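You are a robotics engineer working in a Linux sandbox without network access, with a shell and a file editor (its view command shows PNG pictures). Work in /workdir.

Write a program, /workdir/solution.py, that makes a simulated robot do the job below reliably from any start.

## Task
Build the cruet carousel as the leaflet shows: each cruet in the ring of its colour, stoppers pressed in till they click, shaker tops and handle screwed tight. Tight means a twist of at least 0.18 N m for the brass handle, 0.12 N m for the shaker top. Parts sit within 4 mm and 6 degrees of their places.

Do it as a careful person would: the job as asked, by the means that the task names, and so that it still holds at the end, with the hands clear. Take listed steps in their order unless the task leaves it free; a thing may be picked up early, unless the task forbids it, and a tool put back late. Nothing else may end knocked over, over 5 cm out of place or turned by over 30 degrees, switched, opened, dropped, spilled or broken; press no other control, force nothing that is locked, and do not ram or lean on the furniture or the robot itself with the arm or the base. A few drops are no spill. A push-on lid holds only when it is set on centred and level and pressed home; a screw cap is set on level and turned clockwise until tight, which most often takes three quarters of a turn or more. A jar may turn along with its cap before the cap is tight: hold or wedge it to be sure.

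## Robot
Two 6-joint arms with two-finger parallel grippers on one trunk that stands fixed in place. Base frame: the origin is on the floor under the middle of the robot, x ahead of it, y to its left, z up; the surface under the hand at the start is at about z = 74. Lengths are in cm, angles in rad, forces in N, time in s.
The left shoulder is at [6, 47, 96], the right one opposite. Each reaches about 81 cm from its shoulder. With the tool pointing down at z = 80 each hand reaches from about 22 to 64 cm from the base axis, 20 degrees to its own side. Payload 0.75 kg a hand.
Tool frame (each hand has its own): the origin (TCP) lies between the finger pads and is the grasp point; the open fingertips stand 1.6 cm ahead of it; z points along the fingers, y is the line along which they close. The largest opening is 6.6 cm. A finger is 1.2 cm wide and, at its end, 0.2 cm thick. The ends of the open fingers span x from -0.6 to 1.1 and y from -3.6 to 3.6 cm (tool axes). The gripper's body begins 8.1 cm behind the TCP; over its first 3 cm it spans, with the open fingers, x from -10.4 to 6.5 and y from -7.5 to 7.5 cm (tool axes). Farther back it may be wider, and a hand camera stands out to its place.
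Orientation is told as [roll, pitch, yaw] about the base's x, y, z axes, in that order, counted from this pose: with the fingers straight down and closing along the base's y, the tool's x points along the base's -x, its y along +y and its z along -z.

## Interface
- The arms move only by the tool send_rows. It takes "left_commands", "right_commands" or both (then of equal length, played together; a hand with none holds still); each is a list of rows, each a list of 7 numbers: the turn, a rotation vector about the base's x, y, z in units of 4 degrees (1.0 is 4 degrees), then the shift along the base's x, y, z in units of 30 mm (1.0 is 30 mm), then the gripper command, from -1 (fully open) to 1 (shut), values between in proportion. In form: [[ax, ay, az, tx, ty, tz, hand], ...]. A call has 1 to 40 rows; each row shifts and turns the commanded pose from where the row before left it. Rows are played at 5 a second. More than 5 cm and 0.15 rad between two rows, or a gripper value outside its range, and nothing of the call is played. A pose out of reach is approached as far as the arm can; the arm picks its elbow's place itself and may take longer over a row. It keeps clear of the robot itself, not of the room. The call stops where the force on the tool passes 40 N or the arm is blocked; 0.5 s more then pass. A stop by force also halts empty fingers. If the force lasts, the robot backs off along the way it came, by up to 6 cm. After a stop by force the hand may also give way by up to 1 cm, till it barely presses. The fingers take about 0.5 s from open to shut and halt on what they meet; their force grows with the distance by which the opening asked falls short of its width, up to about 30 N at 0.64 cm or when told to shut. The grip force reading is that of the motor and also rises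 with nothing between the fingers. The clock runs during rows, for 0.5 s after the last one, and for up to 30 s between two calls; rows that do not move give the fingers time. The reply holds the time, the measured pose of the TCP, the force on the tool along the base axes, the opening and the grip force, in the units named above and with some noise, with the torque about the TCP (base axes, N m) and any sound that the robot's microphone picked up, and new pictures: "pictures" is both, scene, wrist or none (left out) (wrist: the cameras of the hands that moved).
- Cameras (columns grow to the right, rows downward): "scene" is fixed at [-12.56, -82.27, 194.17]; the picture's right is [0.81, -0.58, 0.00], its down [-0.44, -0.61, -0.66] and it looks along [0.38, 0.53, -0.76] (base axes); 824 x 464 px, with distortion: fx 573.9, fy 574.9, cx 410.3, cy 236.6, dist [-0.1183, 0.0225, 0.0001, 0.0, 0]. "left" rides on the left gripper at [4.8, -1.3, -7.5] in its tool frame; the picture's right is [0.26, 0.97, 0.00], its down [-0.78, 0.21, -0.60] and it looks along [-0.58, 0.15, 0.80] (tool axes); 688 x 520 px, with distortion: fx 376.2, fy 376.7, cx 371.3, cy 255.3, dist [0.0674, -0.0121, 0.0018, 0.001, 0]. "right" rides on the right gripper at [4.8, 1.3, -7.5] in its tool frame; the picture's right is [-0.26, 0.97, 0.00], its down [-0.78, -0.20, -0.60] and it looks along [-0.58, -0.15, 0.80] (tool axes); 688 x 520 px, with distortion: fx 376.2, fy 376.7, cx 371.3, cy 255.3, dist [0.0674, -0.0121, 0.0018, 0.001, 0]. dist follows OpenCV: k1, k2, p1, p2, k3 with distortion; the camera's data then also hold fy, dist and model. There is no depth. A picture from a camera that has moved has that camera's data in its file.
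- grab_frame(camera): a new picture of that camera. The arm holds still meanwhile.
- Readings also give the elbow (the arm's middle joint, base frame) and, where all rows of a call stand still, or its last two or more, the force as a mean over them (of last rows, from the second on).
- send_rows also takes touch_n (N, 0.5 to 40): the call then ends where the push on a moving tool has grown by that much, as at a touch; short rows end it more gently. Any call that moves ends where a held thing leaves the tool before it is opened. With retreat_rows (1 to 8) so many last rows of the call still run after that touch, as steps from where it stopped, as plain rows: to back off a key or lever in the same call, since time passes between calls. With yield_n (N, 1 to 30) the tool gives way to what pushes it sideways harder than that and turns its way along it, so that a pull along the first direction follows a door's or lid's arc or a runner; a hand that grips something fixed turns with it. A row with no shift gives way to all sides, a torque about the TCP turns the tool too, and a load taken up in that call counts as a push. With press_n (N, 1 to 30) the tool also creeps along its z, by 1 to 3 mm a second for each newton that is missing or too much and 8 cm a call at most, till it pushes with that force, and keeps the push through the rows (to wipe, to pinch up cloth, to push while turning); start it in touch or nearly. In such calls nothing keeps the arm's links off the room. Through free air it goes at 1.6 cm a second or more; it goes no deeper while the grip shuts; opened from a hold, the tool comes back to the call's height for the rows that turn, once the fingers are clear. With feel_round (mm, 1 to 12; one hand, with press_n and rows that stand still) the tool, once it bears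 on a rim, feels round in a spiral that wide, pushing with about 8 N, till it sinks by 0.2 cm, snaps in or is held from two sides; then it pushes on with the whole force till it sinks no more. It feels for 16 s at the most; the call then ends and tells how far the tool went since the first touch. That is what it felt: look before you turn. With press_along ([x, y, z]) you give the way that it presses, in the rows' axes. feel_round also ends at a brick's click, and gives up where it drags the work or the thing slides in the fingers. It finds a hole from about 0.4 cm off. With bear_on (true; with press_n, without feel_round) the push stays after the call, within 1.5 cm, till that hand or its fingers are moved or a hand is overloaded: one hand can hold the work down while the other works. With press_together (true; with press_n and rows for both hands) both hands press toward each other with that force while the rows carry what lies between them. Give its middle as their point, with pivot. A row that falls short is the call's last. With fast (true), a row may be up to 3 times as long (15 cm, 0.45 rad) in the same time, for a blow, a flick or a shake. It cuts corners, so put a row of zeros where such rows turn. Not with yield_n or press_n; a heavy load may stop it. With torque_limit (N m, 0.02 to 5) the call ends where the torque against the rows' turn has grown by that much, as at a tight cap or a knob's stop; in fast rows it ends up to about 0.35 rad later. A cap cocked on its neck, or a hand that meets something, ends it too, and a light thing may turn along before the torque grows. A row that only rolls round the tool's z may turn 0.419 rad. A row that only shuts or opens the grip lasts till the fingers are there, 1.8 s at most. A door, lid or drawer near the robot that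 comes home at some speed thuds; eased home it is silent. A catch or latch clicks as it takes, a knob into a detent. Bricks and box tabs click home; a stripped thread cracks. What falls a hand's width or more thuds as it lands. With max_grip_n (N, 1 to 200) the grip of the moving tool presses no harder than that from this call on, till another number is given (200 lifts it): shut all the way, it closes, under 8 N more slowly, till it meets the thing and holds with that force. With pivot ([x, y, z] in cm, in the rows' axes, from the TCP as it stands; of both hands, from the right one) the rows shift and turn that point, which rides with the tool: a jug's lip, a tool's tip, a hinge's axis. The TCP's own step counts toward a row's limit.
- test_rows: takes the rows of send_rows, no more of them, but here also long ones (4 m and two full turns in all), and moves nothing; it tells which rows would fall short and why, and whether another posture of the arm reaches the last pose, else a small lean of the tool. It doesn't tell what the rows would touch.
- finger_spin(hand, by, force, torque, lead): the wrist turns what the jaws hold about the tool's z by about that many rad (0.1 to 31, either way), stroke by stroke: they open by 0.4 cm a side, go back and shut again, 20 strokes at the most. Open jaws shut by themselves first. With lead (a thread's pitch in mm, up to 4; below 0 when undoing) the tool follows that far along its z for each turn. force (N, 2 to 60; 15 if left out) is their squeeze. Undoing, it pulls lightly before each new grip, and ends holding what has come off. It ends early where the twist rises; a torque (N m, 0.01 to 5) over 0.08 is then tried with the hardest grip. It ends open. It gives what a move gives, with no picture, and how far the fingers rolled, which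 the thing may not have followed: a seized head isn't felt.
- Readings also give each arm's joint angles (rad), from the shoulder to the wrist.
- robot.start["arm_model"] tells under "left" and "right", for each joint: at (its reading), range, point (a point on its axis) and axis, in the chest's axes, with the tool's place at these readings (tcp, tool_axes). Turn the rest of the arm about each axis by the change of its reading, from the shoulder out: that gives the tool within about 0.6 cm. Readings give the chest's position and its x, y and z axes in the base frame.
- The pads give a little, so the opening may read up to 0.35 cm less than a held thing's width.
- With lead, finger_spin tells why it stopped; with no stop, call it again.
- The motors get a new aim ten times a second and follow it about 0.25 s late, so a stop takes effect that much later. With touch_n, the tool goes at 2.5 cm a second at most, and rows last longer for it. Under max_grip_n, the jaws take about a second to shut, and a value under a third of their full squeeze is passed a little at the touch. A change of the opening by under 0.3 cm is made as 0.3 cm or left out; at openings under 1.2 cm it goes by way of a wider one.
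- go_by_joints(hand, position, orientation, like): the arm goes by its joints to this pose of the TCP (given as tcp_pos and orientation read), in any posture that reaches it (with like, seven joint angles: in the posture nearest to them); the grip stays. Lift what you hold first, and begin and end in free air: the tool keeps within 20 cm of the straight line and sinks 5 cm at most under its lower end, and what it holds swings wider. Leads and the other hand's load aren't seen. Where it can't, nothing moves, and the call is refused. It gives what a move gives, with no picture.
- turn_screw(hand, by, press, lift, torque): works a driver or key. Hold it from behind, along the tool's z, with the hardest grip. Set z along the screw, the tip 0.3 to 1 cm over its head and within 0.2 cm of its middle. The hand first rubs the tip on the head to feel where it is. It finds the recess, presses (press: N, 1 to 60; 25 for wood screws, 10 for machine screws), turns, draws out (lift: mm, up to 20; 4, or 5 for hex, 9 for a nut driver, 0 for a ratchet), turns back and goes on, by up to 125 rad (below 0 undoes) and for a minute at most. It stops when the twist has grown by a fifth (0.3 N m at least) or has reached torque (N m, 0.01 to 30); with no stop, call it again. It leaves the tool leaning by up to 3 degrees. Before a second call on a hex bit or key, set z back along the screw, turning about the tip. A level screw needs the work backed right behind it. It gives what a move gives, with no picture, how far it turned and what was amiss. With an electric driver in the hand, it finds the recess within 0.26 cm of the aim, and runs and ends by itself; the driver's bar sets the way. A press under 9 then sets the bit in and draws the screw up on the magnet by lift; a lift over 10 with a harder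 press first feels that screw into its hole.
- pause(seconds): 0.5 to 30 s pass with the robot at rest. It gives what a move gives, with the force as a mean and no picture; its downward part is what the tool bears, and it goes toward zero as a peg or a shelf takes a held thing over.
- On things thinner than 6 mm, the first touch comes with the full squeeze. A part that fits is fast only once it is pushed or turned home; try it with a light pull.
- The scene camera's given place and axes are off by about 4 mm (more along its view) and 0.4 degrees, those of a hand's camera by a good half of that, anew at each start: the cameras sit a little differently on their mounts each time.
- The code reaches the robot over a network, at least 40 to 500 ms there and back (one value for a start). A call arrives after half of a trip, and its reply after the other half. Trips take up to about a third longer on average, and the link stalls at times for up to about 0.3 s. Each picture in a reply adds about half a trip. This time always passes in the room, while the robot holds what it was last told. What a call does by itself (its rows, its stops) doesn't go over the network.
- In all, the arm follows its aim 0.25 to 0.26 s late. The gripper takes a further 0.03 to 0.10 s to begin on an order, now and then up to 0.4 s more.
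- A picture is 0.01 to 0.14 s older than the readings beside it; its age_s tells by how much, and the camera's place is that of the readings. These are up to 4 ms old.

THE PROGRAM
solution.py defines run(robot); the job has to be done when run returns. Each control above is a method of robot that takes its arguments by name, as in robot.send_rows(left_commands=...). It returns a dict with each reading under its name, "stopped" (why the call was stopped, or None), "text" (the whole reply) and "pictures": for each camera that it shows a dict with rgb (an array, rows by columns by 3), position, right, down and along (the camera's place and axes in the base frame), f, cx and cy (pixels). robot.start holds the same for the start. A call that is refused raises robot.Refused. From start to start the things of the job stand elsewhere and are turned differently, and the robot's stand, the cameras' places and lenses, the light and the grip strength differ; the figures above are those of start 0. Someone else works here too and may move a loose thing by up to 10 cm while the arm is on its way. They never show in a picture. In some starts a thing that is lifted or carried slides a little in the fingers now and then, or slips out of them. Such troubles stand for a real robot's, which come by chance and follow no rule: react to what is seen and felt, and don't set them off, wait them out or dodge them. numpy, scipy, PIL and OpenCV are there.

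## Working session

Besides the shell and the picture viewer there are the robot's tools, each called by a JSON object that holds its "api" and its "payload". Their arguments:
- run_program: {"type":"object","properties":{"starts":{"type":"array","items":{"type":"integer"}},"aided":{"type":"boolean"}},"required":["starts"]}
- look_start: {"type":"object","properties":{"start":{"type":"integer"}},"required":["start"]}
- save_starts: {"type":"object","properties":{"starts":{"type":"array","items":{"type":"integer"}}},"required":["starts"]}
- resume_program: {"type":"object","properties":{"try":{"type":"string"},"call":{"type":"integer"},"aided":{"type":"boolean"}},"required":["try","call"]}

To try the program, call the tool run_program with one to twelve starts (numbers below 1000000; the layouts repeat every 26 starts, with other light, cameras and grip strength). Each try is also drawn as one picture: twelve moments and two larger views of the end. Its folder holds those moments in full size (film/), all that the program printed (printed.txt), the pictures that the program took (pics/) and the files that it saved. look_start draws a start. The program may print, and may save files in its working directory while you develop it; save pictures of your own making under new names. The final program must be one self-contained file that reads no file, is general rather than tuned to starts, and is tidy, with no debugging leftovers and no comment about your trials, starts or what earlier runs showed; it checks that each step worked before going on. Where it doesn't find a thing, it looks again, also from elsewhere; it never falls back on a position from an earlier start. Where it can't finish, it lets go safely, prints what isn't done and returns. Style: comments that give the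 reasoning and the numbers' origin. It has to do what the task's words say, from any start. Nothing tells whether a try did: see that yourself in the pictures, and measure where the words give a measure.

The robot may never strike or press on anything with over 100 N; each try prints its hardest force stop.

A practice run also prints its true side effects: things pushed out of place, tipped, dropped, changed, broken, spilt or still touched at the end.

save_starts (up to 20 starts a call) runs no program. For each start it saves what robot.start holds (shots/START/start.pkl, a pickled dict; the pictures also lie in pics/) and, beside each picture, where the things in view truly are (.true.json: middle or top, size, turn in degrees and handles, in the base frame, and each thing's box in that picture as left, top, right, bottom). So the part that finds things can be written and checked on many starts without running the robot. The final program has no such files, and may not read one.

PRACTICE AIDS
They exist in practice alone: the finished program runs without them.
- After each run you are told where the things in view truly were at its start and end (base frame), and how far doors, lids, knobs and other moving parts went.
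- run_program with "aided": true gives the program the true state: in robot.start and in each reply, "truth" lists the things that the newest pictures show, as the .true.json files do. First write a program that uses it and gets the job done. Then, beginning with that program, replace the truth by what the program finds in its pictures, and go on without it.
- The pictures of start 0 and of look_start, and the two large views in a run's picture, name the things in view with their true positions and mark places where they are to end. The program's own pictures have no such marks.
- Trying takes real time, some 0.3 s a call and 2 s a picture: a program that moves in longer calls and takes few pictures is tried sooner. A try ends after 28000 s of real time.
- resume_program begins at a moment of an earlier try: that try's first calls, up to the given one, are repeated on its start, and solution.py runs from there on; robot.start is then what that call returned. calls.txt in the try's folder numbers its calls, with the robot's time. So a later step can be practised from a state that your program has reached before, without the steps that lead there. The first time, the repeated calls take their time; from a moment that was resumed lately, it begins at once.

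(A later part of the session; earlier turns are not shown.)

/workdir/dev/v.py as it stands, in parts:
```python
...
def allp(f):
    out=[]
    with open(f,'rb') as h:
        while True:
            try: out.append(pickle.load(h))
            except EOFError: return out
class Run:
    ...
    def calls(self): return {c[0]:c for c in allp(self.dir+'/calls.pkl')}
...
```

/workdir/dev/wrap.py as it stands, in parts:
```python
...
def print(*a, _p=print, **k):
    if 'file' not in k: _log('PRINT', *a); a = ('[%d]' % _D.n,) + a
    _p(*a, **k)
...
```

{"api": "run_program", "payload": {"starts": [78,80,82,93,95,96,98,99,101,103], "aided": true}}

```text
start 78: the program ran to its end; ended at 1793 s after 981 calls; force stops 0; side effects: none; picture: runs/033_start78/film.png
truly, at the start (base frame, cm): carousel foot middle [45.5, -11.8, 78.6], turned 74.0 degrees; ball cage middle [53.6, -49.0, 75.4], turned -90.0 degrees; steel ball middle [31.0, 28.3, 75.5], turned -91.0 degrees; steel ball middle [30.9, 23.7, 75.5], turned -91.0 degrees; steel ball middle [30.8, 19.1, 75.5], turned -91.0 degrees; steel ball middle [34.8, 26.8, 75.5], turned -64.0 degrees; steel ball middle [30.7, 9.9, 75.5], turned -91.0 degrees; steel ball middle [30.6, 5.3, 75.5], turned -91.0 degrees; bamboo platter middle [47.7, 12.7, 76.1], turned -91.0 degrees; brass collar middle [41.8, 27.1, 74.9], turned -39.0 degrees; soy bottle middle [56.0, -31.3, 78.3], turned -127.0 degrees; vinegar bottle middle [57.3, -37.7, 78.3], turned -90.0 degrees; chilli pot middle [49.3, -30.3, 76.9], turned -90.0 degrees; chilli pot lid middle [33.0, -30.2, 75.9], turned -89.0 degrees; salt shaker middle [49.3, -37.7, 77.5], turned -90.0 degrees; pepper shaker middle [41.0, -30.3, 77.5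], turned -90.0 degrees
truly, at the end (base frame, cm): carousel foot middle [31.8, -8.6, 78.6], turned 88.0 degrees; bamboo platter middle [31.8, -8.6, 79.2], turned 138.0 degrees; brass collar middle [31.8, -8.6, 81.3], turned -72.0 degrees; soy bottle middle [31.1, -12.6, 81.0], turned 105.0 degrees; vinegar bottle middle [35.1, -14.4, 82.4], turned 155.0 degrees; chilli pot middle [38.6, -7.2, 81.0], turned 112.0 degrees; chilli pot lid middle [38.6, -7.2, 84.1], turned -162.0 degrees; salt shaker middle [32.6, -1.9, 81.6], turned -174.0 degrees; pepper shaker middle [25.5, -5.7, 81.6], turned 178.0 degrees; brass handle middle [31.8, -8.6, 84.9], turned 56.0 degrees; bottle stopper middle [35.1, -14.4, 86.5], turned 168.0 degrees; bottle stopper middle [34.7, -10.8, 79.9], turned 28.0 degrees; shaker top middle [32.6, -1.9, 84.1], turned -95.0 degrees; shaker top middle [25.6, -5.7, 84.1], turned -92.0 degrees; cruet tray middle [44.8, -41.5, 74.6], turned -90.0 degrees; bearing tray middle [44.3, 16.6, 74.6], turned -91.0 degrees
[869] The carousel is built.
[899] Not done: make sure of the stopper.
[929] Not done: make sure of the stopper.
[981] Not done: make sure of the stopper.

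start 80: the program ran to its end; ended at 1758 s after 914 calls; force stops 0; side effects: tt pepper on the floor; tt pepper top on the floor; picture: runs/033_start80/film.png
truly, at the start (base frame, cm): carousel foot middle [44.5, -7.8, 78.6], turned -72.0 degrees; ball cage middle [53.0, -43.5, 75.4], turned -88.0 degrees; steel ball middle [31.3, 33.0, 75.5], turned -90.0 degrees; steel ball middle [35.1, 22.7, 75.5], turned -67.0 degrees; steel ball middle [35.1, 28.5, 75.5], turned 152.0 degrees; steel ball middle [31.3, 19.2, 75.5], turned -90.0 degrees; steel ball middle [31.3, 14.6, 75.5], turned -90.0 degrees; steel ball middle [31.3, 10.0, 75.5], turned -90.0 degrees; bamboo platter middle [48.3, 17.7, 76.1], turned -90.0 degrees; brass collar middle [40.3, 32.5, 74.9], turned -90.0 degrees; soy bottle middle [55.9, -24.7, 78.3], turned -88.0 degrees; vinegar bottle middle [29.2, -27.0, 78.3], turned 110.0 degrees; chilli pot middle [36.4, -31.2, 76.9], turned 82.0 degrees; chilli pot lid middle [38.6, -49.1, 75.9], turned 85.0 degrees; salt shaker middle [48.3, -32.4, 77.5], turned -88.0 degrees; pepper shaker middle [42.3, -29.8, 77.5], turned 0.0 degrees
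truly, at the end (base frame, cm): carousel foot middle [31.5, -3.3, 78.6], turned -58.0 degrees; ball cage middle [31.5, -3.4, 76.5], turned 80.0 degrees; bamboo platter middle [31.5, -3.3, 79.2], turned 156.0 degrees; brass collar middle [31.5, -3.3, 81.3], turned -129.0 degrees; soy bottle middle [28.6, -9.5, 82.4], turned 173.0 degrees; vinegar bottle middle [36.6, -7.5, 82.7], turned 78.0 degrees; chilli pot middle [37.3, 0.1, 81.0], turned 41.0 degrees; chilli pot lid middle [37.3, 0.1, 84.1], turned 58.0 degrees; salt shaker middle [30.0, 3.3, 81.6], turned -150.0 degrees; brass handle middle [31.5, -3.3, 84.9], turned 58.0 degrees; bottle stopper middle [28.6, -9.5, 86.6], turned 47.0 degrees; bottle stopper middle [36.7, -6.6, 86.7], turned -35.0 degrees; shaker top middle [30.0, 3.3, 84.1], turned -33.0 degrees; cruet tray middle [43.9, -36.4, 74.6], turned -88.0 degrees; bearing tray middle [44.8, 21.5, 74.6], turned -90.0 degrees
[854] The carousel is built.
[883] Not done: make sure of the top.
[914] Not done: make sure of the stopper; make sure of the top.

start 82: the program ran to its end; ended at 1761 s after 928 calls; force stops 0; side effects: none; picture: runs/033_start82/film.png
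truly, at the start (base frame, cm): carousel foot middle [49.3, -8.3, 78.6], turned -3.0 degrees; ball cage middle [61.8, -44.0, 75.4], turned 166.0 degrees; steel ball middle [45.5, 33.1, 75.5], turned 99.0 degrees; steel ball middle [46.1, 22.8, 75.5], turned 12.0 degrees; steel ball middle [44.6, 27.8, 75.5], turned 17.0 degrees; steel ball middle [41.3, 19.2, 75.5], turned -90.0 degrees; steel ball middle [41.3, 14.6, 75.5], turned -90.0 degrees; steel ball middle [41.3, 10.0, 75.5], turned -90.0 degrees; bamboo platter middle [58.3, 17.7, 76.1], turned -90.0 degrees; brass collar middle [66.6, 34.0, 74.9], turned -111.0 degrees; soy bottle middle [65.1, -23.5, 78.3], turned -86.0 degrees; vinegar bottle middle [65.0, -31.8, 78.3], turned 3.0 degrees; chilli pot middle [57.9, -23.9, 76.9], turned 87.0 degrees; chilli pot lid middle [49.3, -32.0, 75.9], turned -86.0 degrees; salt shaker middle [57.7, -32.2, 77.5], turned -29.0 degrees; pepper shaker middle [48.8, -24.6, 77.5], turned -86.0 degrees
truly, at the end (base frame, cm): carousel foot middle [40.6, -3.6, 78.6], turned 9.0 degrees; ball cage middle [40.6, -3.5, 76.5], turned -18.0 degrees; steel ball middle [43.9, -0.4, 76.6], turned -6.0 degrees; steel ball middle [39.6, 0.9, 76.6], turned -110.0 degrees; steel ball middle [36.2, -2.1, 76.6], turned -88.0 degrees; steel ball middle [41.6, -8.1, 76.6], turned 167.0 degrees; steel ball middle [37.1, -6.7, 76.6], turned 59.0 degrees; bamboo platter middle [40.5, -3.6, 79.2], turned -168.0 degrees; brass collar middle [40.6, -3.6, 81.3], turned -92.0 degrees; soy bottle middle [41.9, -10.3, 82.4], turned -104.0 degrees; vinegar bottle middle [47.4, -4.3, 82.4], turned 167.0 degrees; chilli pot middle [43.3, 2.7, 81.0], turned 26.0 degrees; chilli pot lid middle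 [43.4, 2.7, 84.1], turned 47.0 degrees; salt shaker middle [35.4, 0.9, 81.6], turned -48.0 degrees; pepper shaker middle [34.7, -7.0, 81.6], turned -129.0 degrees; brass handle middle [40.6, -3.6, 84.8], turned 171.0 degrees
[169] Looking again, since the ball slipped out of the hand.
[928] The carousel is built.

start 93: the program ran to its end; ended at 1220 s after 622 calls; force stops 0; side effects: none; picture: runs/033_start93/film.png
truly, at the start (base frame, cm): carousel foot middle [50.5, -1.1, 78.6], turned -95.0 degrees; ball cage middle [58.6, -39.0, 75.4], turned -90.0 degrees; steel ball middle [36.3, 38.0, 75.5], turned -90.0 degrees; steel ball middle [48.9, 32.7, 75.5], turned 32.0 degrees; steel ball middle [40.3, 27.4, 75.5], turned 164.0 degrees; steel ball middle [43.0, 35.3, 75.5], turned -150.0 degrees; steel ball middle [36.3, 19.6, 75.5], turned -90.0 degrees; steel ball middle [36.3, 15.0, 75.5], turned -90.0 degrees; bamboo platter middle [53.3, 22.7, 76.1], turned -90.0 degrees; brass collar middle [51.1, 37.5, 74.9], turned 134.0 degrees; soy bottle middle [60.6, -20.8, 78.3], turned 124.0 degrees; vinegar bottle middle [62.3, -27.7, 78.3], turned -90.0 degrees; chilli pot middle [54.3, -20.3, 76.9], turned -90.0 degrees; chilli pot lid middle [45.3, -26.7, 75.9], turned -54.0 degrees; salt shaker middle [54.3, -27.7, 77.5], turned -90.0 degrees; pepper shaker middle [46.0, -20.3, 77.5], turned -90.0 degrees
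truly, at the end (base frame, cm): carousel foot middle [37.2, -0.4, 78.6], turned -81.0 degrees; bamboo platter middle [37.2, -0.4, 79.2], turned 115.0 degrees; brass collar middle [37.2, -0.4, 81.3], turned 77.0 degrees; soy bottle middle [60.6, -20.8, 78.3], turned 124.0 degrees; vinegar bottle middle [62.3, -27.7, 78.3], turned -90.0 degrees; chilli pot middle [54.3, -20.3, 76.9], turned -90.0 degrees; chilli pot lid middle [45.3, -26.7, 75.9], turned -54.0 degrees; salt shaker middle [54.3, -27.7, 77.5], turned -90.0 degrees; pepper shaker middle [32.7, 4.6, 81.6], turned 176.0 degrees; brass handle middle [37.2, -0.4, 84.8], turned 118.0 degrees; bottle stopper middle [30.4, -24.4, 75.1], turned -86.0 degrees; bottle stopper middle [48.3, -43.1, 75.7], turned 174.0 degrees; shaker top middle [46.7, -37.1, 75.3], turned -105.0 degrees; shaker top middle [38.6, -38.3, 75.3], turned -133.0 degrees; bearing tray middle [49.8, 26.5, 74.6], turned -90.0 degrees; cruet tray middle [49.8, -31.5, 74.6], turned -90.0 degrees
[592] Looking again, since the right hand fell short of its goal.
[597] Looking again, since the left hand fell short of its goal.
[602] Looking again, since the left hand fell short of its goal.
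[607] Looking again, since the left hand fell short of its goal.
[612] Looking again, since the left hand fell short of its goal.
[617] Looking again, since the left hand fell short of its goal.
[622] Looking again, since the left hand fell short of its goal.
[622] wrapper stop

start 95: the program ran to its end; ended at 2220 s after 1266 calls; force stops 0; side effects: none; picture: runs/033_start95/film.png
truly, at the start (base frame, cm): carousel foot middle [47.9, 2.7, 78.6], turned 68.0 degrees; ball cage middle [53.6, -34.0, 75.4], turned -90.0 degrees; steel ball middle [31.3, 43.0, 75.5], turned -90.0 degrees; steel ball middle [35.5, 36.0, 75.5], turned -54.0 degrees; steel ball middle [31.3, 33.8, 75.5], turned -90.0 degrees; steel ball middle [31.3, 29.2, 75.5], turned -90.0 degrees; steel ball middle [31.3, 24.6, 75.5], turned -90.0 degrees; steel ball middle [31.3, 20.0, 75.5], turned -90.0 degrees; bamboo platter middle [48.3, 27.7, 76.1], turned -90.0 degrees; brass collar middle [40.0, 44.2, 74.9], turned -77.0 degrees; soy bottle middle [57.3, -15.3, 78.3], turned -90.0 degrees; vinegar bottle middle [57.3, -22.7, 78.3], turned -90.0 degrees; chilli pot middle [49.3, -15.3, 76.9], turned -90.0 degrees; chilli pot lid middle [41.0, -22.7, 75.9], turned -90.0 degrees; salt shaker middle [49.3, -22.7, 77.5], turned -90.0 degrees; pepper shaker middle [41.0, -15.3, 77.5], turned -90.0 degrees
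truly, at the end (base frame, cm): carousel foot middle [32.1, -0.5, 78.6], turned 52.0 degrees; bamboo platter middle [32.1, -0.5, 79.2], turned -67.0 degrees; brass collar middle [32.1, -0.5, 81.3], turned -49.0 degrees; soy bottle middle [38.3, 2.2, 82.4], turned -8.0 degrees; vinegar bottle middle [31.4, 6.4, 82.4], turned 153.0 degrees; chilli pot middle [25.4, 1.0, 81.0], turned -85.0 degrees; chilli pot lid middle [25.4, 1.0, 84.1], turned 136.0 degrees; salt shaker middle [28.5, -6.4, 81.6], turned -28.0 degrees; pepper shaker middle [36.6, -5.6, 81.6], turned -30.0 degrees; brass handle middle [32.1, -0.5, 84.8], turned 169.0 degrees; bottle stopper middle [31.4, 6.4, 86.5], turned 73.0 degrees; bottle stopper middle [38.3, 2.2, 86.5], turned 11.0 degrees; shaker top middle [36.6, -5.6, 84.1], turned -9.0 degrees; shaker top middle [28.5, -6.4, 84.1], turned 99.0 degrees; bearing tray middle [44.9, 31.5, 74.6], turned -90.0 degrees; cruet tray middle [44.8, -26.5, 74.6], turned -90.0 degrees
[380] Looking again, since the handle does not go in.
[456] Looking again, since the handle does not go in.
[505] Looking again, since the handle does not lie in the hand as it should.
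[570] Looking again, since the handle does not go in.
[588] Looking again, since the handle is not where it was.
[1266] The carousel is built.

start 96: the program ran to its end; ended at 1852 s after 967 calls; force stops 0; side effects: none; picture: runs/033_start96/film.png
truly, at the start (base frame, cm): carousel foot middle [43.4, 8.5, 78.6], turned 92.0 degrees; ball cage middle [53.6, -29.0, 75.4], turned -90.0 degrees; steel ball middle [36.5, 48.6, 75.5], turned -152.0 degrees; steel ball middle [31.3, 43.4, 75.5], turned -90.0 degrees; steel ball middle [35.9, 43.4, 75.5], turned -80.0 degrees; steel ball middle [35.3, 38.2, 75.5], turned 158.0 degrees; steel ball middle [31.3, 29.6, 75.5], turned -90.0 degrees; steel ball middle [31.3, 25.0, 75.5], turned -90.0 degrees; bamboo platter middle [48.3, 32.7, 76.1], turned -90.0 degrees; brass collar middle [50.8, 49.4, 74.9], turned -61.0 degrees; soy bottle middle [57.3, -10.3, 78.3], turned -90.0 degrees; vinegar bottle middle [57.3, -17.7, 78.3], turned -90.0 degrees; chilli pot middle [49.3, -10.3, 76.9], turned -90.0 degrees; chilli pot lid middle [41.0, -17.7, 75.9], turned -90.0 degrees; salt shaker middle [49.3, -17.7, 77.5], turned -90.0 degrees; pepper shaker middle [43.0, -9.9, 77.5], turned 141.0 degrees
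truly, at the end (base frame, cm): bamboo platter middle [32.4, 4.0, 79.2], turned -58.0 degrees; brass collar middle [32.4, 4.0, 81.3], turned 160.0 degrees; soy bottle middle [38.2, 7.7, 82.4], turned 34.0 degrees; vinegar bottle middle [30.7, 10.7, 82.4], turned -113.0 degrees; chilli pot middle [25.6, 4.4, 81.0], turned -142.0 degrees; chilli pot lid middle [25.6, 4.4, 84.1], turned -142.0 degrees; salt shaker middle [30.0, -2.4, 81.6], turned -26.0 degrees; pepper shaker middle [37.6, -0.3, 81.6], turned -121.0 degrees; brass handle middle [32.4, 4.0, 84.8], turned 132.0 degrees; bottle stopper middle [38.2, 7.7, 86.5], turned -5.0 degrees; bottle stopper middle [30.7, 10.7, 86.5], turned -155.0 degrees; shaker top middle [37.6, -0.3, 84.1], turned 18.0 degrees; shaker top middle [30.0, -2.4, 84.1], turned 161.0 degrees; bearing tray middle [44.8, 36.5, 74.6], turned -90.0 degrees; cruet tray middle [44.8, -21.5, 74.6], turned -90.0 degrees; red napkin middle [71.5, 41.2, 76.3], its own corners [[67.6, 43.8, 74.1], [71.3, 31.4, 74.1], [75.8, 42.7, 77.9], [74.8, 52.9, 74.4]], 18% lying open
[967] The carousel is built.

start 98: the program ran to its end; ended at 1744 s after 949 calls; force stops 0; side effects: none; picture: runs/033_start98/film.png
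truly, at the start (base frame, cm): carousel foot middle [53.3, -12.6, 78.6], turned -83.0 degrees; ball cage middle [54.2, -48.5, 75.4], turned -178.0 degrees; steel ball middle [36.3, 28.0, 75.5], turned -90.0 degrees; steel ball middle [40.9, 20.5, 75.5], turned 74.0 degrees; steel ball middle [36.3, 18.8, 75.5], turned -90.0 degrees; steel ball middle [40.0, 26.3, 75.5], turned -68.0 degrees; steel ball middle [36.3, 9.6, 75.5], turned -90.0 degrees; steel ball middle [36.3, 5.0, 75.5], turned -90.0 degrees; bamboo platter middle [53.3, 12.7, 76.1], turned -90.0 degrees; brass collar middle [56.5, 29.2, 74.9], turned -95.0 degrees; soy bottle middle [62.3, -30.3, 78.3], turned -90.0 degrees; vinegar bottle middle [53.7, -36.0, 78.3], turned 32.0 degrees; chilli pot middle [51.3, -28.9, 76.9], turned 170.0 degrees; chilli pot lid middle [46.9, -35.4, 75.9], turned 4.0 degrees; salt shaker middle [44.0, -53.1, 77.5], turned 2.0 degrees; pepper shaker middle [43.1, -29.2, 77.5], turned -150.0 degrees
truly, at the end (base frame, cm): carousel foot middle [37.3, -9.1, 78.6], turned -57.0 degrees; ball cage middle [37.4, -9.0, 76.5], turned -66.0 degrees; steel ball middle [40.1, -5.3, 76.6], turned -167.0 degrees; steel ball middle [39.2, -13.2, 76.6], turned 93.0 degrees; steel ball middle [35.5, -4.8, 76.6], turned -63.0 degrees; steel ball middle [41.9, -9.6, 76.6], turned 12.0 degrees; steel ball middle [32.8, -8.5, 76.6], turned -50.0 degrees; bamboo platter middle [37.2, -9.1, 79.2], turned 94.0 degrees; brass collar middle [37.2, -9.0, 81.3], turned -82.0 degrees; soy bottle middle [30.5, -9.4, 82.4], turned 174.0 degrees; vinegar bottle middle [35.6, -15.6, 82.4], turned -128.0 degrees; chilli pot middle [43.0, -12.6, 81.0], turned -20.0 degrees; chilli pot lid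 middle [42.9, -12.6, 84.1], turned -95.0 degrees; salt shaker middle [42.5, -4.6, 81.6], turned -86.0 degrees; pepper shaker middle [34.7, -2.9, 81.6], turned 86.0 degrees; brass handle middle [37.3, -9.1, 84.9], turned -36.0 degrees
[792] Looking again, since the fingers missed the top.
[949] The carousel is built.

start 99: the program ran to its end; ended at 1622 s after 879 calls; force stops 0; side effects: none; picture: runs/033_start99/film.png
truly, at the start (base frame, cm): carousel foot middle [43.9, 8.0, 78.6], turned 66.0 degrees; ball cage middle [57.7, -28.1, 75.4], turned -90.0 degrees; steel ball middle [41.0, 48.8, 75.5], turned 124.0 degrees; steel ball middle [36.3, 43.4, 75.5], turned -90.0 degrees; steel ball middle [36.3, 38.8, 75.5], turned -90.0 degrees; steel ball middle [36.3, 34.2, 75.5], turned -90.0 degrees; steel ball middle [36.3, 29.6, 75.5], turned -90.0 degrees; steel ball middle [36.3, 25.0, 75.5], turned -90.0 degrees; bamboo platter middle [48.6, 34.2, 76.1], turned -88.0 degrees; brass collar middle [48.1, 48.2, 74.9], turned -69.0 degrees; soy bottle middle [61.3, -9.4, 78.3], turned -90.0 degrees; vinegar bottle middle [61.3, -16.8, 78.3], turned -90.0 degrees; chilli pot middle [53.3, -9.5, 76.9], turned -90.0 degrees; chilli pot lid middle [45.0, -16.9, 75.9], turned -90.0 degrees; salt shaker middle [53.3, -16.8, 77.5], turned -90.0 degrees; pepper shaker middle [45.0, -9.5, 77.5], turned -90.0 degrees
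truly, at the end (base frame, cm): carousel foot middle [36.0, 3.9, 78.6], turned 66.0 degrees; bamboo platter middle [35.9, 3.8, 79.2], turned -70.0 degrees; brass collar middle [36.0, 3.9, 81.3], turned 157.0 degrees; soy bottle middle [42.3, 6.1, 82.4], turned 21.0 degrees; vinegar bottle middle [35.6, 10.7, 82.4], turned -132.0 degrees; chilli pot middle [29.3, 5.7, 81.0], turned -146.0 degrees; chilli pot lid middle [29.2, 5.7, 84.1], turned -146.0 degrees; salt shaker middle [32.2, -1.9, 81.6], turned -13.0 degrees; pepper shaker middle [40.1, -1.4, 81.6], turned 2.0 degrees; brass handle middle [36.0, 3.9, 84.8], turned 128.0 degrees; bottle stopper middle [35.6, 10.7, 86.5], turned -45.0 degrees; bottle stopper middle [42.3, 6.1, 86.5], turned -137.0 degrees; shaker top middle [32.2, -1.9, 84.1], turned 80.0 degrees; shaker top middle [40.1, -1.4, 84.1], turned -4.0 degrees; bearing tray middle [49.8, 36.5, 74.6], turned -90.0 degrees; cruet tray middle [48.8, -20.7, 74.6], turned -90.0 degrees
[879] The carousel is built.

start 101: the program ran to its end; ended at 1758 s after 938 calls; force stops 0; side effects: none; picture: runs/033_start101/film.png
truly, at the start (base frame, cm): carousel foot middle [46.1, -7.8, 78.6], turned -71.0 degrees; ball cage middle [58.6, -44.0, 75.4], turned -90.0 degrees; steel ball middle [36.3, 33.0, 75.5], turned -90.0 degrees; steel ball middle [40.1, 30.4, 75.5], turned -37.0 degrees; steel ball middle [40.0, 26.2, 75.5], turned 121.0 degrees; steel ball middle [39.4, 19.5, 75.5], turned 159.0 degrees; steel ball middle [36.3, 14.6, 75.5], turned -90.0 degrees; steel ball middle [36.3, 10.0, 75.5], turned -90.0 degrees; bamboo platter middle [53.3, 17.7, 76.1], turned -90.0 degrees; soy bottle middle [62.7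, -23.9, 78.3], turned 176.0 degrees; vinegar bottle middle [62.3, -32.7, 78.3], turned -90.0 degrees; chilli pot middle [52.9, -24.8, 76.9], turned -19.0 degrees; chilli pot lid middle [40.4, -49.5, 75.9], turned 32.0 degrees; salt shaker middle [54.3, -32.7, 77.5], turned -90.0 degrees; pepper shaker middle [46.0, -25.3, 77.5], turned -90.0 degrees; brass handle middle [58.7, 33.9, 77.6], turned 135.0 degrees
truly, at the end (base frame, cm): carousel foot middle [37.3, -3.8, 78.6], turned -70.0 degrees; ball cage middle [37.3, -3.7, 76.5], turned 99.0 degrees; steel ball middle [40.9, -0.8, 76.6], turned 145.0 degrees; steel ball middle [36.7, 0.8, 76.6], turned -125.0 degrees; steel ball middle [33.0, -2.1, 76.6], turned 83.0 degrees; bamboo platter middle [37.2, -3.8, 79.2], turned -174.0 degrees; brass collar middle [37.3, -3.8, 81.3], turned -149.0 degrees; soy bottle middle [38.1, -10.6, 82.4], turned 168.0 degrees; vinegar bottle middle [43.9, -5.1, 82.4], turned 50.0 degrees; chilli pot middle [40.5, 2.2, 81.0], turned -115.0 degrees; chilli pot lid middle [40.5, 2.2, 84.1], turned -172.0 degrees; salt shaker middle [32.7, 1.3, 81.6], turned -121.0 degrees; pepper shaker middle [31.0, -6.5, 81.6], turned -131.0 degrees; brass handle middle [37.3, -3.8, 84.8], turned 34.0 degrees; bottle stopper middle [43.9, -5.1, 86.5], turned -26.0 degrees; bottle stopper middle [38.1, -10.6, 86.5], turned -10.0 degrees
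[938] The carousel is built.

start 103: the program ran to its end; ended at 1750 s after 947 calls; force stops 0; side effects: none; picture: runs/033_start103/film.png
truly, at the start (base frame, cm): carousel foot middle [48.5, -10.0, 78.6], turned -89.0 degrees; ball cage middle [58.6, -44.0, 75.4], turned -90.0 degrees; steel ball middle [40.8, 33.3, 75.5], turned -128.0 degrees; steel ball middle [36.3, 28.4, 75.5], turned -90.0 degrees; steel ball middle [40.1, 29.0, 75.5], turned 151.0 degrees; steel ball middle [39.9, 23.9, 75.5], turned 118.0 degrees; steel ball middle [36.3, 14.6, 75.5], turned -90.0 degrees; steel ball middle [36.3, 10.0, 75.5], turned -90.0 degrees; bamboo platter middle [53.3, 17.7, 76.1], turned -90.0 degrees; brass collar middle [59.9, 32.4, 74.9], turned 112.0 degrees; soy bottle middle [62.3, -25.3, 78.3], turned -90.0 degrees; vinegar bottle middle [38.7, -31.4, 78.3], turned -168.0 degrees; chilli pot middle [45.1, -29.2, 76.9], turned 111.0 degrees; chilli pot lid middle [47.5, -48.4, 75.9], turned 127.0 degrees; salt shaker middle [54.3, -32.7, 77.5], turned -90.0 degrees; pepper shaker middle [44.5, -23.5, 77.5], turned 93.0 degrees
truly, at the end (base frame, cm): carousel foot middle [37.6, -3.9, 78.6], turned -77.0 degrees; ball cage middle [37.7, -3.8, 76.5], turned -77.0 degrees; steel ball middle [33.3, -2.5, 76.6], turned -66.0 degrees; steel ball middle [41.0, -0.6, 76.6], turned -137.0 degrees; steel ball middle [36.6, 0.7, 76.6], turned 8.0 degrees; bamboo platter middle [37.6, -3.8, 79.2], turned -177.0 degrees; soy bottle middle [38.0, -10.7, 82.4], turned -122.0 degrees; vinegar bottle middle [44.2, -5.7, 82.4], turned -31.0 degrees; chilli pot middle [41.4, 2.0, 81.0], turned -13.0 degrees; salt shaker middle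 [33.4, 1.6, 81.6], turned -125.0 degrees; pepper shaker middle [31.2, -6.2, 81.6], turned 37.0 degrees; shaker top middle [31.2, -6.2, 84.1], turned -85.0 degrees; shaker top middle [33.4, 1.6, 84.1], turned -82.0 degrees; cruet tray middle [49.8, -36.5, 74.6], turned -90.0 degrees; bearing tray middle [49.8, 21.5, 74.6], turned -90.0 degrees
[595] Looking again, since the stopper is not where it was.
[947] The carousel is built.
```

```bash
cd /workdir/dev; W=190 ./lg 033.93 555 630 | grep -v " fit "; python - <<'E'
from v import *
R=Run('033_start93'); C=R.calls()
for n in range(584,604):
    c=C[n]; r=c[3]
    print(n,c[1],[ (k,len(v)) for k,v in c[2].items() if 'comm' in k], 'L',r.get('left_tcp_pos'),np.round(r.get('left_joint angles',[0]),2),r.get('left_wrist_force'),'R',r.get('right_tcp_pos'),np.round(r.get('right_joint angles',[0]),2),r.get('right_wrist_force'), r['stopped'], [l for l in r['text'].splitlines() if ':' not in l[:28] or 'reach' in l or 'short' in l][:3])
E
```

```text
 578 1131.8 >spot v salt 1
 578 1131.8 <spot [] cpu 14
 578 1131.8 >spot v soy 1
 578 1131.8 <spot [] cpu 13
 578 1131.8 >spin -2.89 0.50
 578 1131.8 >spin_stroke -2.89 [platter[37.15 -0.71 77.55] pepper[35.72 -7.36 78.58]]
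 578 1131.8 <spin_stroke stroke(2.20 r pepper -2.20 [36.03 -7.18 82.18]/0.00) 
 578 1131.8 >hover_over R pepper[35.72 -7.36 78.58] [32] 5.60
 579 1164.2 .watch L[20.61 -4.01 98.91]/0.29
 582 1167.1 <hover_over [-0. 0.01 -0.05] 
 583 1170.8 .push R miss [ 1.5 -0.8 5.4] F [1. 1.5 2.1] z 82.73
 584 1172.4 .push R miss [ 1.1 -1.1 -0.7] F [-1. -3.9 1.5] z 82.23
 585 1174.0 .shut w 3.86 grip 32.7
 586 1181.8 .bear R miss [-0.7 -0.8 -0.4] F [ -6.9 -10.4 9.9] n 32 f 6 w 3.86 tw -0.009
 591 1186.5 >spin_stroke -0.71 [platter[37.26 -0.78 77.46] pepper[32.65 4.22 78.47]]
 591 1186.5 <spin_stroke stroke(0.71 l pepper -0.71 [33. 4.22 82.07]/0.00) 
 591 1186.5 >hover_over L pepper[32.65 4.22 78.47] [11] 5.60
 592 1189.0 PRINT Looking again, since the right hand fell short of its goal.
 592 1189.0 == STEP 18 check cpu 350 MB 315 min 35.9
 597 1194.2 PRINT Looking again, since the left hand fell short of its goal.
 597 1194.2 == STEP 19 check cpu 350 MB 315 min 36.0
 602 1199.6 PRINT Looking again, since the left hand fell short of its goal.
 602 1199.6 == STEP 20 check cpu 350 MB 315 min 36.1
 607 1204.8 PRINT Looking again, since the left hand fell short of its goal.
 607 1204.8 == STEP 21 check cpu 350 MB 315 min 36.2
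 612 1209.8 PRINT Looking again, since the left hand fell short of its goal.
 612 1209.8 == STEP 22 check cpu 350 MB 315 min 36.2
 617 1214.8 PRINT Looking again, since the left hand fell short of its goal.
 617 1214.8 == STEP 23 check cpu 350 MB 315 min 36.3
 622 1219.7 PRINT Looking again, since the left hand fell short of its goal.
 622 1219.7 == STEP 24 check cpu 350 MB 315 min 36.4
 622 1219.7 PRINT wrapper stop
 622 1219.7 == END cpu 350 MB 315 min 36.4
584 send_rows [('right_commands', 5)] L [20.76, -4.54, 99.77] [ 1.4   0.54  0.    1.04 -0.31  1.43  1.03] [-1.1, 8.1, -1.6] R [36.15, -6.87, 82.36] [0.92 0.67 0.   1.37 0.03 1.1  0.4 ] [-1.0, -3.9, 1.5] None ["right joints allow a turn about the tool's z of: [2.618, -3.316]"]
585 send_rows [('right_commands', 1)] L [20.76, -4.55, 99.77] [ 1.4   0.54  0.    1.04 -0.31  1.43  1.03] [0.1, 7.5, -2.2] R [36.02, -6.81, 82.33] [0.92 0.67 0.   1.37 0.03 1.1  0.41] [-5.1, -4.5, 1.0] None ["right joints allow a turn about the tool's z of: [2.618, -3.316]"]
586 send_rows [('right_commands', 36)] L [20.74, -4.6, 99.76] [ 1.4   0.54  0.    1.03 -0.31  1.43  1.03] [-0.1, 5.0, -0.1] R [32.49, 4.41, 82.46] [1.09 1.03 0.   0.66 0.01 1.48 2.78] [-6.9, -10.4, 9.9] None ["right joints allow a turn about the tool's z of: [0.175, -5.76]"]
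587 send_rows [('right_commands', 3)] L [20.74, -4.61, 99.76] [ 1.4   0.54  0.    1.03 -0.31  1.43  1.03] [-1.0, 4.1, -0.9] R [32.55, 4.37, 82.66] [1.09 1.08 0.   0.58 0.01 1.55 2.77] [-7.0, -14.2, -0.2] None ["right joints allow a turn about the tool's z of: [0.175, -5.76]"]
588 send_rows [('right_commands', 1)] L [20.73, -4.61, 99.75] [ 1.4   0.54  0.    1.03 -0.31  1.43  1.03] [0.2, 3.8, -1.1] R [32.55, 4.44, 82.51] [1.09 1.08 0.   0.58 0.01 1.55 2.77] [5.0, 10.1, 0.3] None ["right joints allow a turn about the tool's z of: [0.175, -5.76]"]
589 send_rows [('right_commands', 7)] L [20.73, -4.62, 99.75] [ 1.4   0.54  0.    1.03 -0.31  1.43  1.03] [-1.2, 3.3, -1.1] R [32.63, 4.21, 87.09] [1.09 0.98 0.   0.61 0.   1.58 2.77] [9.3, 17.0, 0.1] None ["right joints allow a turn about the tool's z of: [0.175, -5.76]"]
590 grab_frame [] L None [0] None R None [0] None None ['taken']
591 grab_frame [] L None [0] None R None [0] None None ['taken']
592 send_rows [('right_commands', 30)] L [20.73, -4.62, 99.74] [ 1.4   0.54  0.    1.03 -0.31  1.43  1.03] [-0.8, 3.6, 0.3] R [32.57, 4.06, 87.79] [1.09 0.97 0.   0.62 0.   1.58 2.77] [0.9, 2.3, -2.9] None ['right hand out of reach, approached as far as the arm can: row 1 (row 1: the arm would meet the other arm; short by 1.1 cm and 0.017 rad)', "right joints allow a turn about the tool's z of: [0.175, -5.76]"]
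593 send_rows [('left_commands', 3)] L [20.74, -4.54, 99.85] [ 1.4   0.54  0.    1.03 -0.31  1.44  1.02] [-2.8, 7.8, -3.3] R [32.6, 4.07, 87.83] [1.09 0.97 0.   0.62 0.   1.58 2.77] [0.4, 1.6, -4.1] None ["left joints allow a turn about the tool's z of: [0.349, -0.524]"]
594 send_rows [('left_commands', 1)] L [20.74, -4.55, 99.86] [ 1.4   0.54  0.    1.03 -0.31  1.44  1.02] [-1.9, 7.2, -3.6] R [32.61, 4.08, 87.88] [1.09 0.96 0.   0.61 0.   1.58 2.77] [1.7, 2.4, -3.3] None ["left joints allow a turn about the tool's z of: [0.349, -0.524]"]
595 send_rows [('right_commands', 3)] L [20.75, -4.56, 99.88] [ 1.4   0.54  0.    1.03 -0.31  1.44  1.02] [-1.6, 6.0, -3.2] R [32.61, 4.09, 87.98] [1.09 0.96 0.   0.61 0.   1.58 2.77] [2.3, 1.7, -3.6] None ["right joints allow a turn about the tool's z of: [0.175, -5.76]"]
596 send_rows [('right_commands', 1)] L [20.75, -4.56, 99.89] [ 1.4   0.54  0.    1.03 -0.31  1.44  1.02] [-0.7, 5.8, -1.8] R [32.72, 4.25, 88.55] [1.09 0.95 0.   0.62 0.   1.57 2.77] [8.8, 17.4, 0.5] None ["right joints allow a turn about the tool's z of: [0.175, -5.76]"]
597 send_rows [('left_commands', 17)] L [22.83, -3.27, 99.63] [ 1.36  0.52  0.    1.06 -0.3   1.43  0.99] [2.4, -7.7, -0.5] R [32.72, 4.25, 88.57] [1.09 0.95 0.   0.62 0.   1.57 2.77] [9.1, 15.8, 0.3] None ['left hand out of reach, approached as far as the arm can: row 2 (row 2: the arm would meet the other arm; short by 1.8 cm and 0.017 rad)', "left joints allow a turn about the tool's z of: [0.175, -0.349]"]
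598 send_rows [('left_commands', 3)] L [22.83, -3.25, 99.65] [ 1.36  0.52  0.    1.06 -0.3   1.43  0.99] [1.9, -6.9, -0.2] R [32.71, 4.24, 88.6] [1.09 0.95 0.   0.63 0.   1.57 2.77] [8.1, 16.0, -0.3] None ["left joints allow a turn about the tool's z of: [0.175, -0.349]"]
599 send_rows [('left_commands', 1)] L [22.82, -3.25, 99.66] [ 1.36  0.52  0.    1.06 -0.3   1.43  0.99] [2.2, -7.1, 0.2] R [32.69, 4.24, 88.61] [1.09 0.95 0.   0.63 0.   1.57 2.77] [7.0, 14.7, -0.3] None ["left joints allow a turn about the tool's z of: [0.175, -0.349]"]
600 send_rows [('right_commands', 3)] L [22.82, -3.24, 99.68] [ 1.36  0.52  0.    1.06 -0.3   1.43  0.99] [1.5, -6.4, -0.5] R [32.63, 4.16, 87.9] [1.09 0.94 0.   0.66 0.   1.54 2.77] [5.5, 9.9, -1.5] None ["right joints allow a turn about the tool's z of: [0.175, -5.76]"]
601 send_rows [('right_commands', 1)] L [22.81, -3.21, 99.68] [ 1.36  0.52  0.    1.06 -0.3   1.43  0.99] [1.5, -5.6, -0.5] R [32.64, 4.16, 87.94] [1.09 0.94 0.   0.66 0.   1.54 2.77] [3.2, 3.4, -2.9] None ["right joints allow a turn about the tool's z of: [0.175, -5.76]"]
602 send_rows [('left_commands', 17)] L [22.81, -3.2, 99.69] [ 1.36  0.52  0.    1.06 -0.3   1.43  0.99] [1.0, -6.2, 0.2] R [32.66, 4.15, 87.98] [1.09 0.94 0.   0.66 0.   1.54 2.77] [2.2, 3.6, -2.5] None ['left hand out of reach, approached as far as the arm can: row 1 (row 1: the arm would meet the other arm; short by 1.5 cm and 0.0 rad)', "left joints allow a turn about the tool's z of: [0.175, -0.349]"]
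603 send_rows [('left_commands', 3)] L [22.8, -3.2, 99.71] [ 1.36  0.52  0.    1.06 -0.3   1.43  0.99] [1.6, -5.9, -0.6] R [32.66, 4.16, 88.03] [1.09 0.94 0.   0.66 0.   1.54 2.77] [0.8, 4.4, -3.1] None ["left joints allow a turn about the tool's z of: [0.175, -0.349]"]
```

View /workdir/runs/033_start93/film.png

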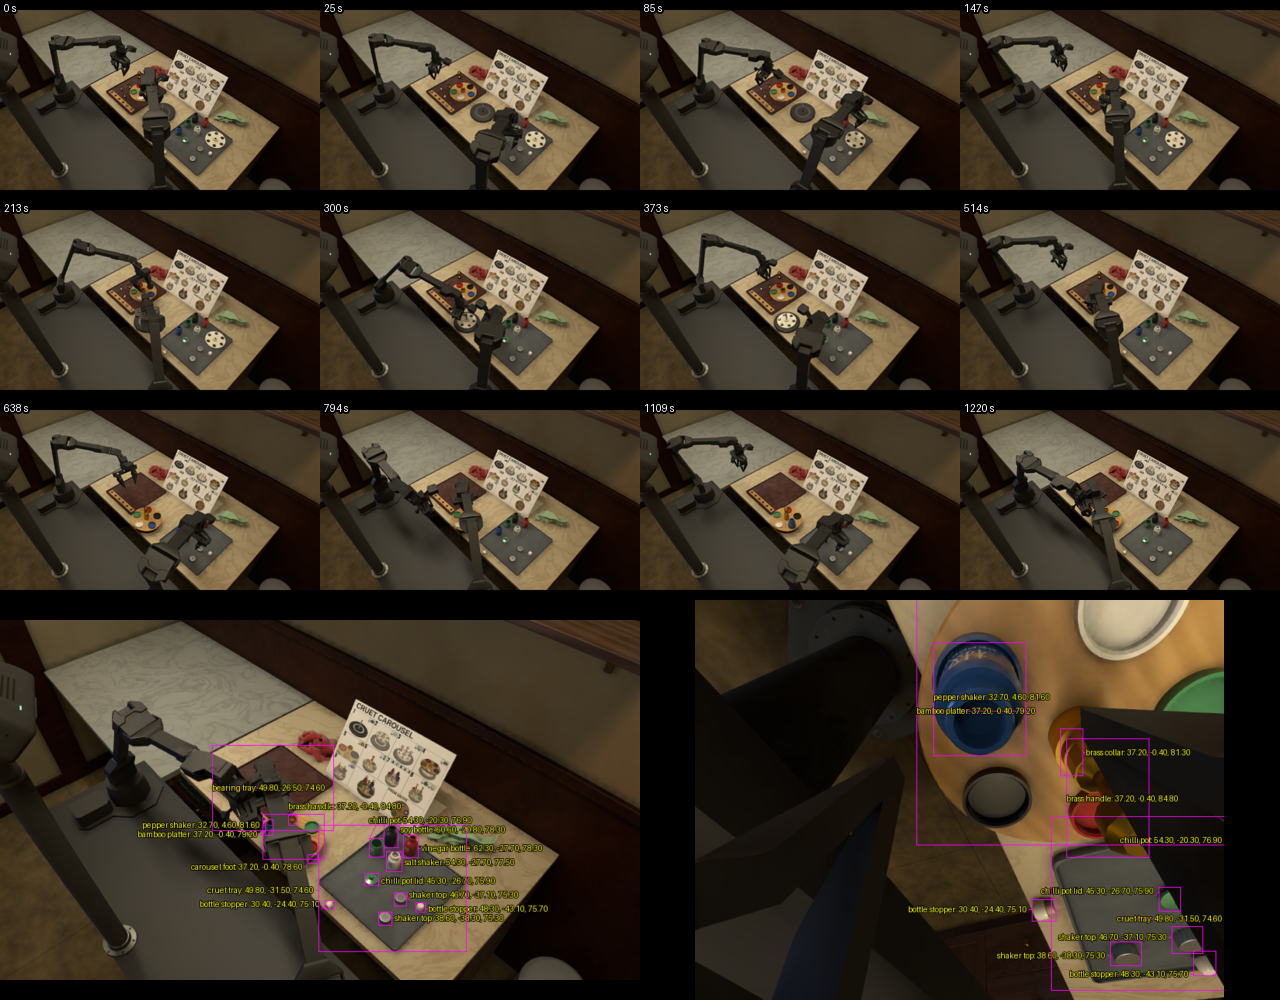

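```bash
cd /workdir/dev; cat > z6.py <<'E'
from v import *
import collections
for d in sorted(glob.glob('/workdir/runs/0[23]*')):
    if not os.path.exists(d+'/calls.pkl') or int(d[14:17])<26: continue
    out=[]
    for c in allp(d+'/calls.pkl'):
        for l in c[3]['text'].splitlines():
            if 'out of reach' in l: out.append('%d:%s'%(c[0],l.split('can:')[1][:70] if 'can:' in l else l))
    if out: print(d[-11:],len(out),' | '.join(out[:3]))
E
python z6.py; sed -n '/^class Chain/,$p' ../src/a_kin.py; grep -n "BODY_POINTS\|def finger_points\|def hand_hulls" ../src/[a-f]_*.py; sed -n '/^TIP_Z/,/^class View/p' ../src/b_view.py
```

```text
/026_start0 1 63: row 1 (row 1: the arm can't take that pose from this posture; short b
/027_start3 4 703: row 3 (row 3: the arm would meet the other arm; short by 2.3 cm and 0 | 709: row 1 (row 1: the arm would meet the other arm; short by 1.4 cm and 0 | 808: row 3 (row 3: the arm would meet the other arm; short by 3.4 cm and 0
/027_start7 2 346: row 25 (row 25: the arm is stretched; short by 0.3 cm and 0.122 rad) | 353: row 5 (row 5: joint 3 at its end (1 is at the shoulder); short by 0.4
029_start31 2 335: row 3 (row 3: the arm is stretched; short by 0.3 cm and 0.017 rad) | 394: row 2 (row 2: the arm is stretched; short by 0.4 cm and 0.017 rad)
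029_start44 1 873: row 1 (row 1: the arm would meet the robot's body; short by 0.9 cm an
029_start45 1 420: row 3 (row 3: joint 2 at its end (1 is at the shoulder); short by 0.5
033_start93 7 592: row 1 (row 1: the arm would meet the other arm; short by 1.1 cm and 0 | 597: row 2 (row 2: the arm would meet the other arm; short by 1.8 cm and 0 | 602: row 1 (row 1: the arm would meet the other arm; short by 1.5 cm and 0
class Chain:
    """One arm's geometry, and the errors of its readings once they are calibrated.

    The errors are a constant offset in each joint, a small shift and turn of the hand camera on
    its mount, and a small shift and tilt of the arm's base.
    """

    JOINTS = [0, 1, 3, 4, 5, 6]  # the third of the seven readings is a fixed dummy
    # Their spread before calibration (cm, rad), from the robot's description: "2 to 6 degrees" at the
    # wrist, "some millimetres" in place, and 0.2 cm and 0.2 degrees for the camera, more along its view.
    SPREAD = np.r_[[0.015] * 3, [0.05] * 3, 0.17, 0.17, 0.33, [0.003] * 3, [0.5] * 3, [0.006] * 2]

    def __init__(self, start, side):
        model = start["arm_model"][side]
        chest = Pose(start["chest position"])
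        self.axes = unit(np.array(model["axis"], float)[self.JOINTS])
        self.points = chest.apply(np.array(model["point"], float)[self.JOINTS])
        self.tool = Pose(chest.apply(model["tcp"]), Rotation.from_matrix(np.array(model["tool_axes"]).T).as_matrix())
        self.limits = np.array(model["range"])[self.JOINTS]
        # Refer everything to the posture with all joints at zero: the arm straight up.
        self.tool, self.axes, self.points = self.frames(-np.array(model["at"])[self.JOINTS])
        self.shoulder = self.points[1]
        self.errors = np.zeros(len(self.SPREAD))
        self.white = np.full(3, 255.0)  # what its camera reads for a white surface

    def frames(self, q):
        """The tool's pose and each joint's axis and point at the joint angles q."""
        at = Pose(np.zeros(3))
        axes, points = [], []
        for axis, point, angle in zip(self.axes, self.points, q):
            axes.append(at.R @ axis)
            points.append(at.apply(point))
            R = turn(axis * angle)
            at = at @ Pose(point - R @ point, R)
        return at @ self.tool, np.array(axes), np.array(points)

    def jacobian(self, q, point=None):
        tool, axes, points = self.frames(q)
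        return np.r_[np.cross(axes, (tool.p if point is None else point) - points).T, axes.T]

    def solve(self, pose, bend):
        """Joint angles for a tool pose, elbow up, with the wrist bent down (1) or up (-1); None if out of reach."""
        upper, fore = self.points[2] - self.shoulder, self.points[4] - self.points[2]
        a, b = np.linalg.norm(upper), np.linalg.norm(fore)
        w = pose.p - pose.R[:, 2] * np.linalg.norm(self.tool.p - self.points[4]) - self.shoulder
        d = np.linalg.norm(w)
        if not 12.0 < d < a + b:
            return None
        crank = math.atan2(upper[0], upper[2])
        elbow = math.acos((d * d - a * a - b * b) / (2 * a * b))
        swing = math.atan2(w[1], w[0])
        lift = math.atan2(math.hypot(w[0], w[1]), w[2]) - math.atan2(b * math.sin(elbow), a + b * math.cos(elbow))
        M = (turn(UP * swing) @ turn([0.0, lift + elbow, 0.0])).T @ pose.R
        q = np.array([swing, lift - crank, elbow + crank, math.atan2(bend * M[1, 2], bend * M[0, 2]),
                      bend * math.acos(np.clip(M[2, 2], -1, 1)), math.atan2(bend * M[2, 1], -bend * M[2, 0])])
        q *= np.round(self.axes.sum(axis=1))  # the left arm counts some joints the other way
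        for _ in range(2):  # the model's axes are not exactly square: polish
            q = q + np.linalg.lstsq(self.jacobian(q), self.frames(q)[0].twist_to(pose), rcond=1e-4)[0]
        return q

    def base(self):
        """The rigid motion that takes the arm from where it should stand to where it does."""
        R = turn([*self.errors[15:17], 0.0])
        return Pose(self.errors[12:15] + self.shoulder - R @ self.shoulder, R)

    def true_pose(self, q):
        return self.base() @ self.frames(q + self.errors[:6])[0]

    def correction(self, q):
        """The rigid motion that takes the hand from where it is read to where it is."""
        return self.true_pose(q) @ self.frames(q)[0].inverse()
../src/b_view.py:35:def hand_hulls(opening):
../src/b_view.py:39:def finger_points(opening):
../src/b_view.py:44:BODY_POINTS = np.concatenate([block.points for block in BODY])
```

```bash
cd /workdir/dev; grep -n "STEP\|PRINT\|spot\|miss " ../runs/033_start93/log.txt | grep -v "approach\|push\|bear" | cut -c1-200 | sed -E 's/ +/ /g' | head -70; grep take_stock ../runs/033_start93/log.txt | cut -c1-900
```

```text
1: 0 0.0 == STEP 0 find the parts cpu 1 MB 101 min 0.0
3: 52 87.5 >spot v chilli 1
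4: 52 87.5 <spot [chilli[ 54.07 -27.83 79.3 ]/180deg] cpu 10
5: 52 87.5 >spot v salt 1
6: 52 87.5 <spot [] cpu 10
7: 52 87.5 >spot v pepper 1
8: 52 87.5 <spot [] cpu 10
9: 52 87.5 >spot v soy 1
10: 52 87.5 <spot [] cpu 11
11: 52 87.5 >spot v vinegar 1
12: 52 87.5 <spot [] cpu 10
13: 52 87.5 >spot v handle 1
14: 52 87.5 <spot [] cpu 12
15: 52 87.5 >spot v lid 1
16: 52 87.5 <spot [lid[ 45.02 -26.8 74.5 ]] cpu 13
17: 52 87.5 >spot v top 2
18: 52 87.5 <spot [top[ 38.29 -38.4 74.5 ] top[ 46.29 -37.2 74.5 ]] cpu 8
19: 52 87.5 >spot v collar 1
20: 52 87.5 <spot [] 
21: 52 87.5 >spot v stopper 2
22: 52 87.5 <spot [stopper[ 47.97 -43.17 74.5 ] stopper[ 31.31 -24.37 75.1 ]/90deg] cpu 8
23: 52 87.5 >spot v ball 6
24: 52 87.5 <spot [6] 
28: 83 163.9 >spot v collar 1
29: 83 163.9 <spot [collar[51.22 37.27 74.5 ]] 
30: 83 163.9 >spot v handle 1
31: 83 163.9 <spot [handle[61.66 36.82 74.5 ]] cpu 23
32: 83 163.9 >spot v pepper 1
33: 83 163.9 <spot [pepper[ 45.91 -20.55 74.5 ]] cpu 20
34: 83 163.9 >spot v salt 1
35: 83 163.9 <spot [] cpu 22
36: 83 163.9 >spot v vinegar 1
37: 83 163.9 <spot [vinegar[ 62.15 -28. 74.5 ]] cpu 23
38: 83 163.9 >spot v soy 1
39: 83 163.9 <spot [] cpu 24
40: 83 163.9 == STEP 1 place the foot cpu 234 MB 315 min 10.8
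51: 94 218.0 == STEP 2 check cpu 235 MB 315 min 11.6
61: 105 233.6 == STEP 3 mount a cage cpu 235 MB 315 min 11.9
84: 127 269.9 == STEP 4 mount a ball cpu 236 MB 315 min 12.7
106: 148 304.4 == STEP 5 mount a ball cpu 239 MB 315 min 13.3
127: 168 332.3 == STEP 6 mount a ball cpu 241 MB 315 min 13.9
148: 188 363.6 == STEP 7 mount a ball cpu 243 MB 315 min 14.6
169: 209 398.5 == STEP 8 mount a ball cpu 247 MB 315 min 15.3
204: 243 464.6 == STEP 9 mount a ball cpu 250 MB 315 min 16.7
225: 263 497.4 == STEP 10 check cpu 252 MB 315 min 17.6
247: 274 516.2 == STEP 11 mount a platter cpu 253 MB 315 min 18.0
269: 295 550.2 == STEP 12 mount a collar cpu 255 MB 315 min 18.9
290: 315 580.7 == STEP 13 mount a handle cpu 257 MB 315 min 19.9
312: 335 608.3 == STEP 14 fasten the handle cpu 258 MB 315 min 20.7
486: 482 937.1 == STEP 15 check cpu 269 MB 315 min 29.1
589: 494 957.4 == STEP 16 mount a soy cpu 279 MB 315 min 29.7
592: 526 1019.1 >spot v salt 1
593: 526 1019.1 <spot [] cpu 19
594: 526 1019.1 >spot v soy 1
595: 526 1019.1 <spot [] cpu 18
616: 546 1078.0 == STEP 17 mount a soy cpu 319 MB 315 min 33.0
619: 578 1131.8 >spot v salt 1
620: 578 1131.8 <spot [] cpu 14
621: 578 1131.8 >spot v soy 1
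622: 578 1131.8 <spot [] cpu 13
641: 592 1189.0 PRINT Looking again, since the right hand fell short of its goal.
642: 592 1189.0 == STEP 18 check cpu 350 MB 315 min 35.9
650: 597 1194.2 PRINT Looking again, since the left hand fell short of its goal.
651: 597 1194.2 == STEP 19 check cpu 350 MB 315 min 36.0
659: 602 1199.6 PRINT Looking again, since the left hand fell short of its goal.
660: 602 1199.6 == STEP 20 check cpu 350 MB 315 min 36.1
668: 607 1204.8 PRINT Looking again, since the left hand fell short of its goal.
669: 607 1204.8 == STEP 21 check cpu 350 MB 315 min 36.2
677: 612 1209.8 PRINT Looking again, since the left hand fell short of its goal.
678: 612 1209.8 == STEP 22 check cpu 350 MB 315 min 36.2
   0    0.0 >take_stock
  52   87.5  .take_stock foot[50.51 -1.32 74.  ] cage[ 58.51 -39.28  74.5 ] platter[53.33 22.46 74.5 ] chilli[ 54.07 -27.84  79.3 ]/180deg lid[ 45.02 -26.8   74.5 ] top[ 38.31 -38.41  74.5 ] top[ 46.31 -37.21  74.5 ] stopper[ 47.98 -43.17  74.5 ] stopper[ 31.32 -24.38  75.1 ]/90deg ball[36.34 19.68 74.5 ] ball[40.32 27.3  74.5 ] ball[36.3  37.99 74.5 ] ball[36.29 15.02 74.5 ] ball[42.96 35.15 74.5 ] ball[48.88 32.49 74.5 ]
  52   87.5 <take_stock None cpu 117
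```

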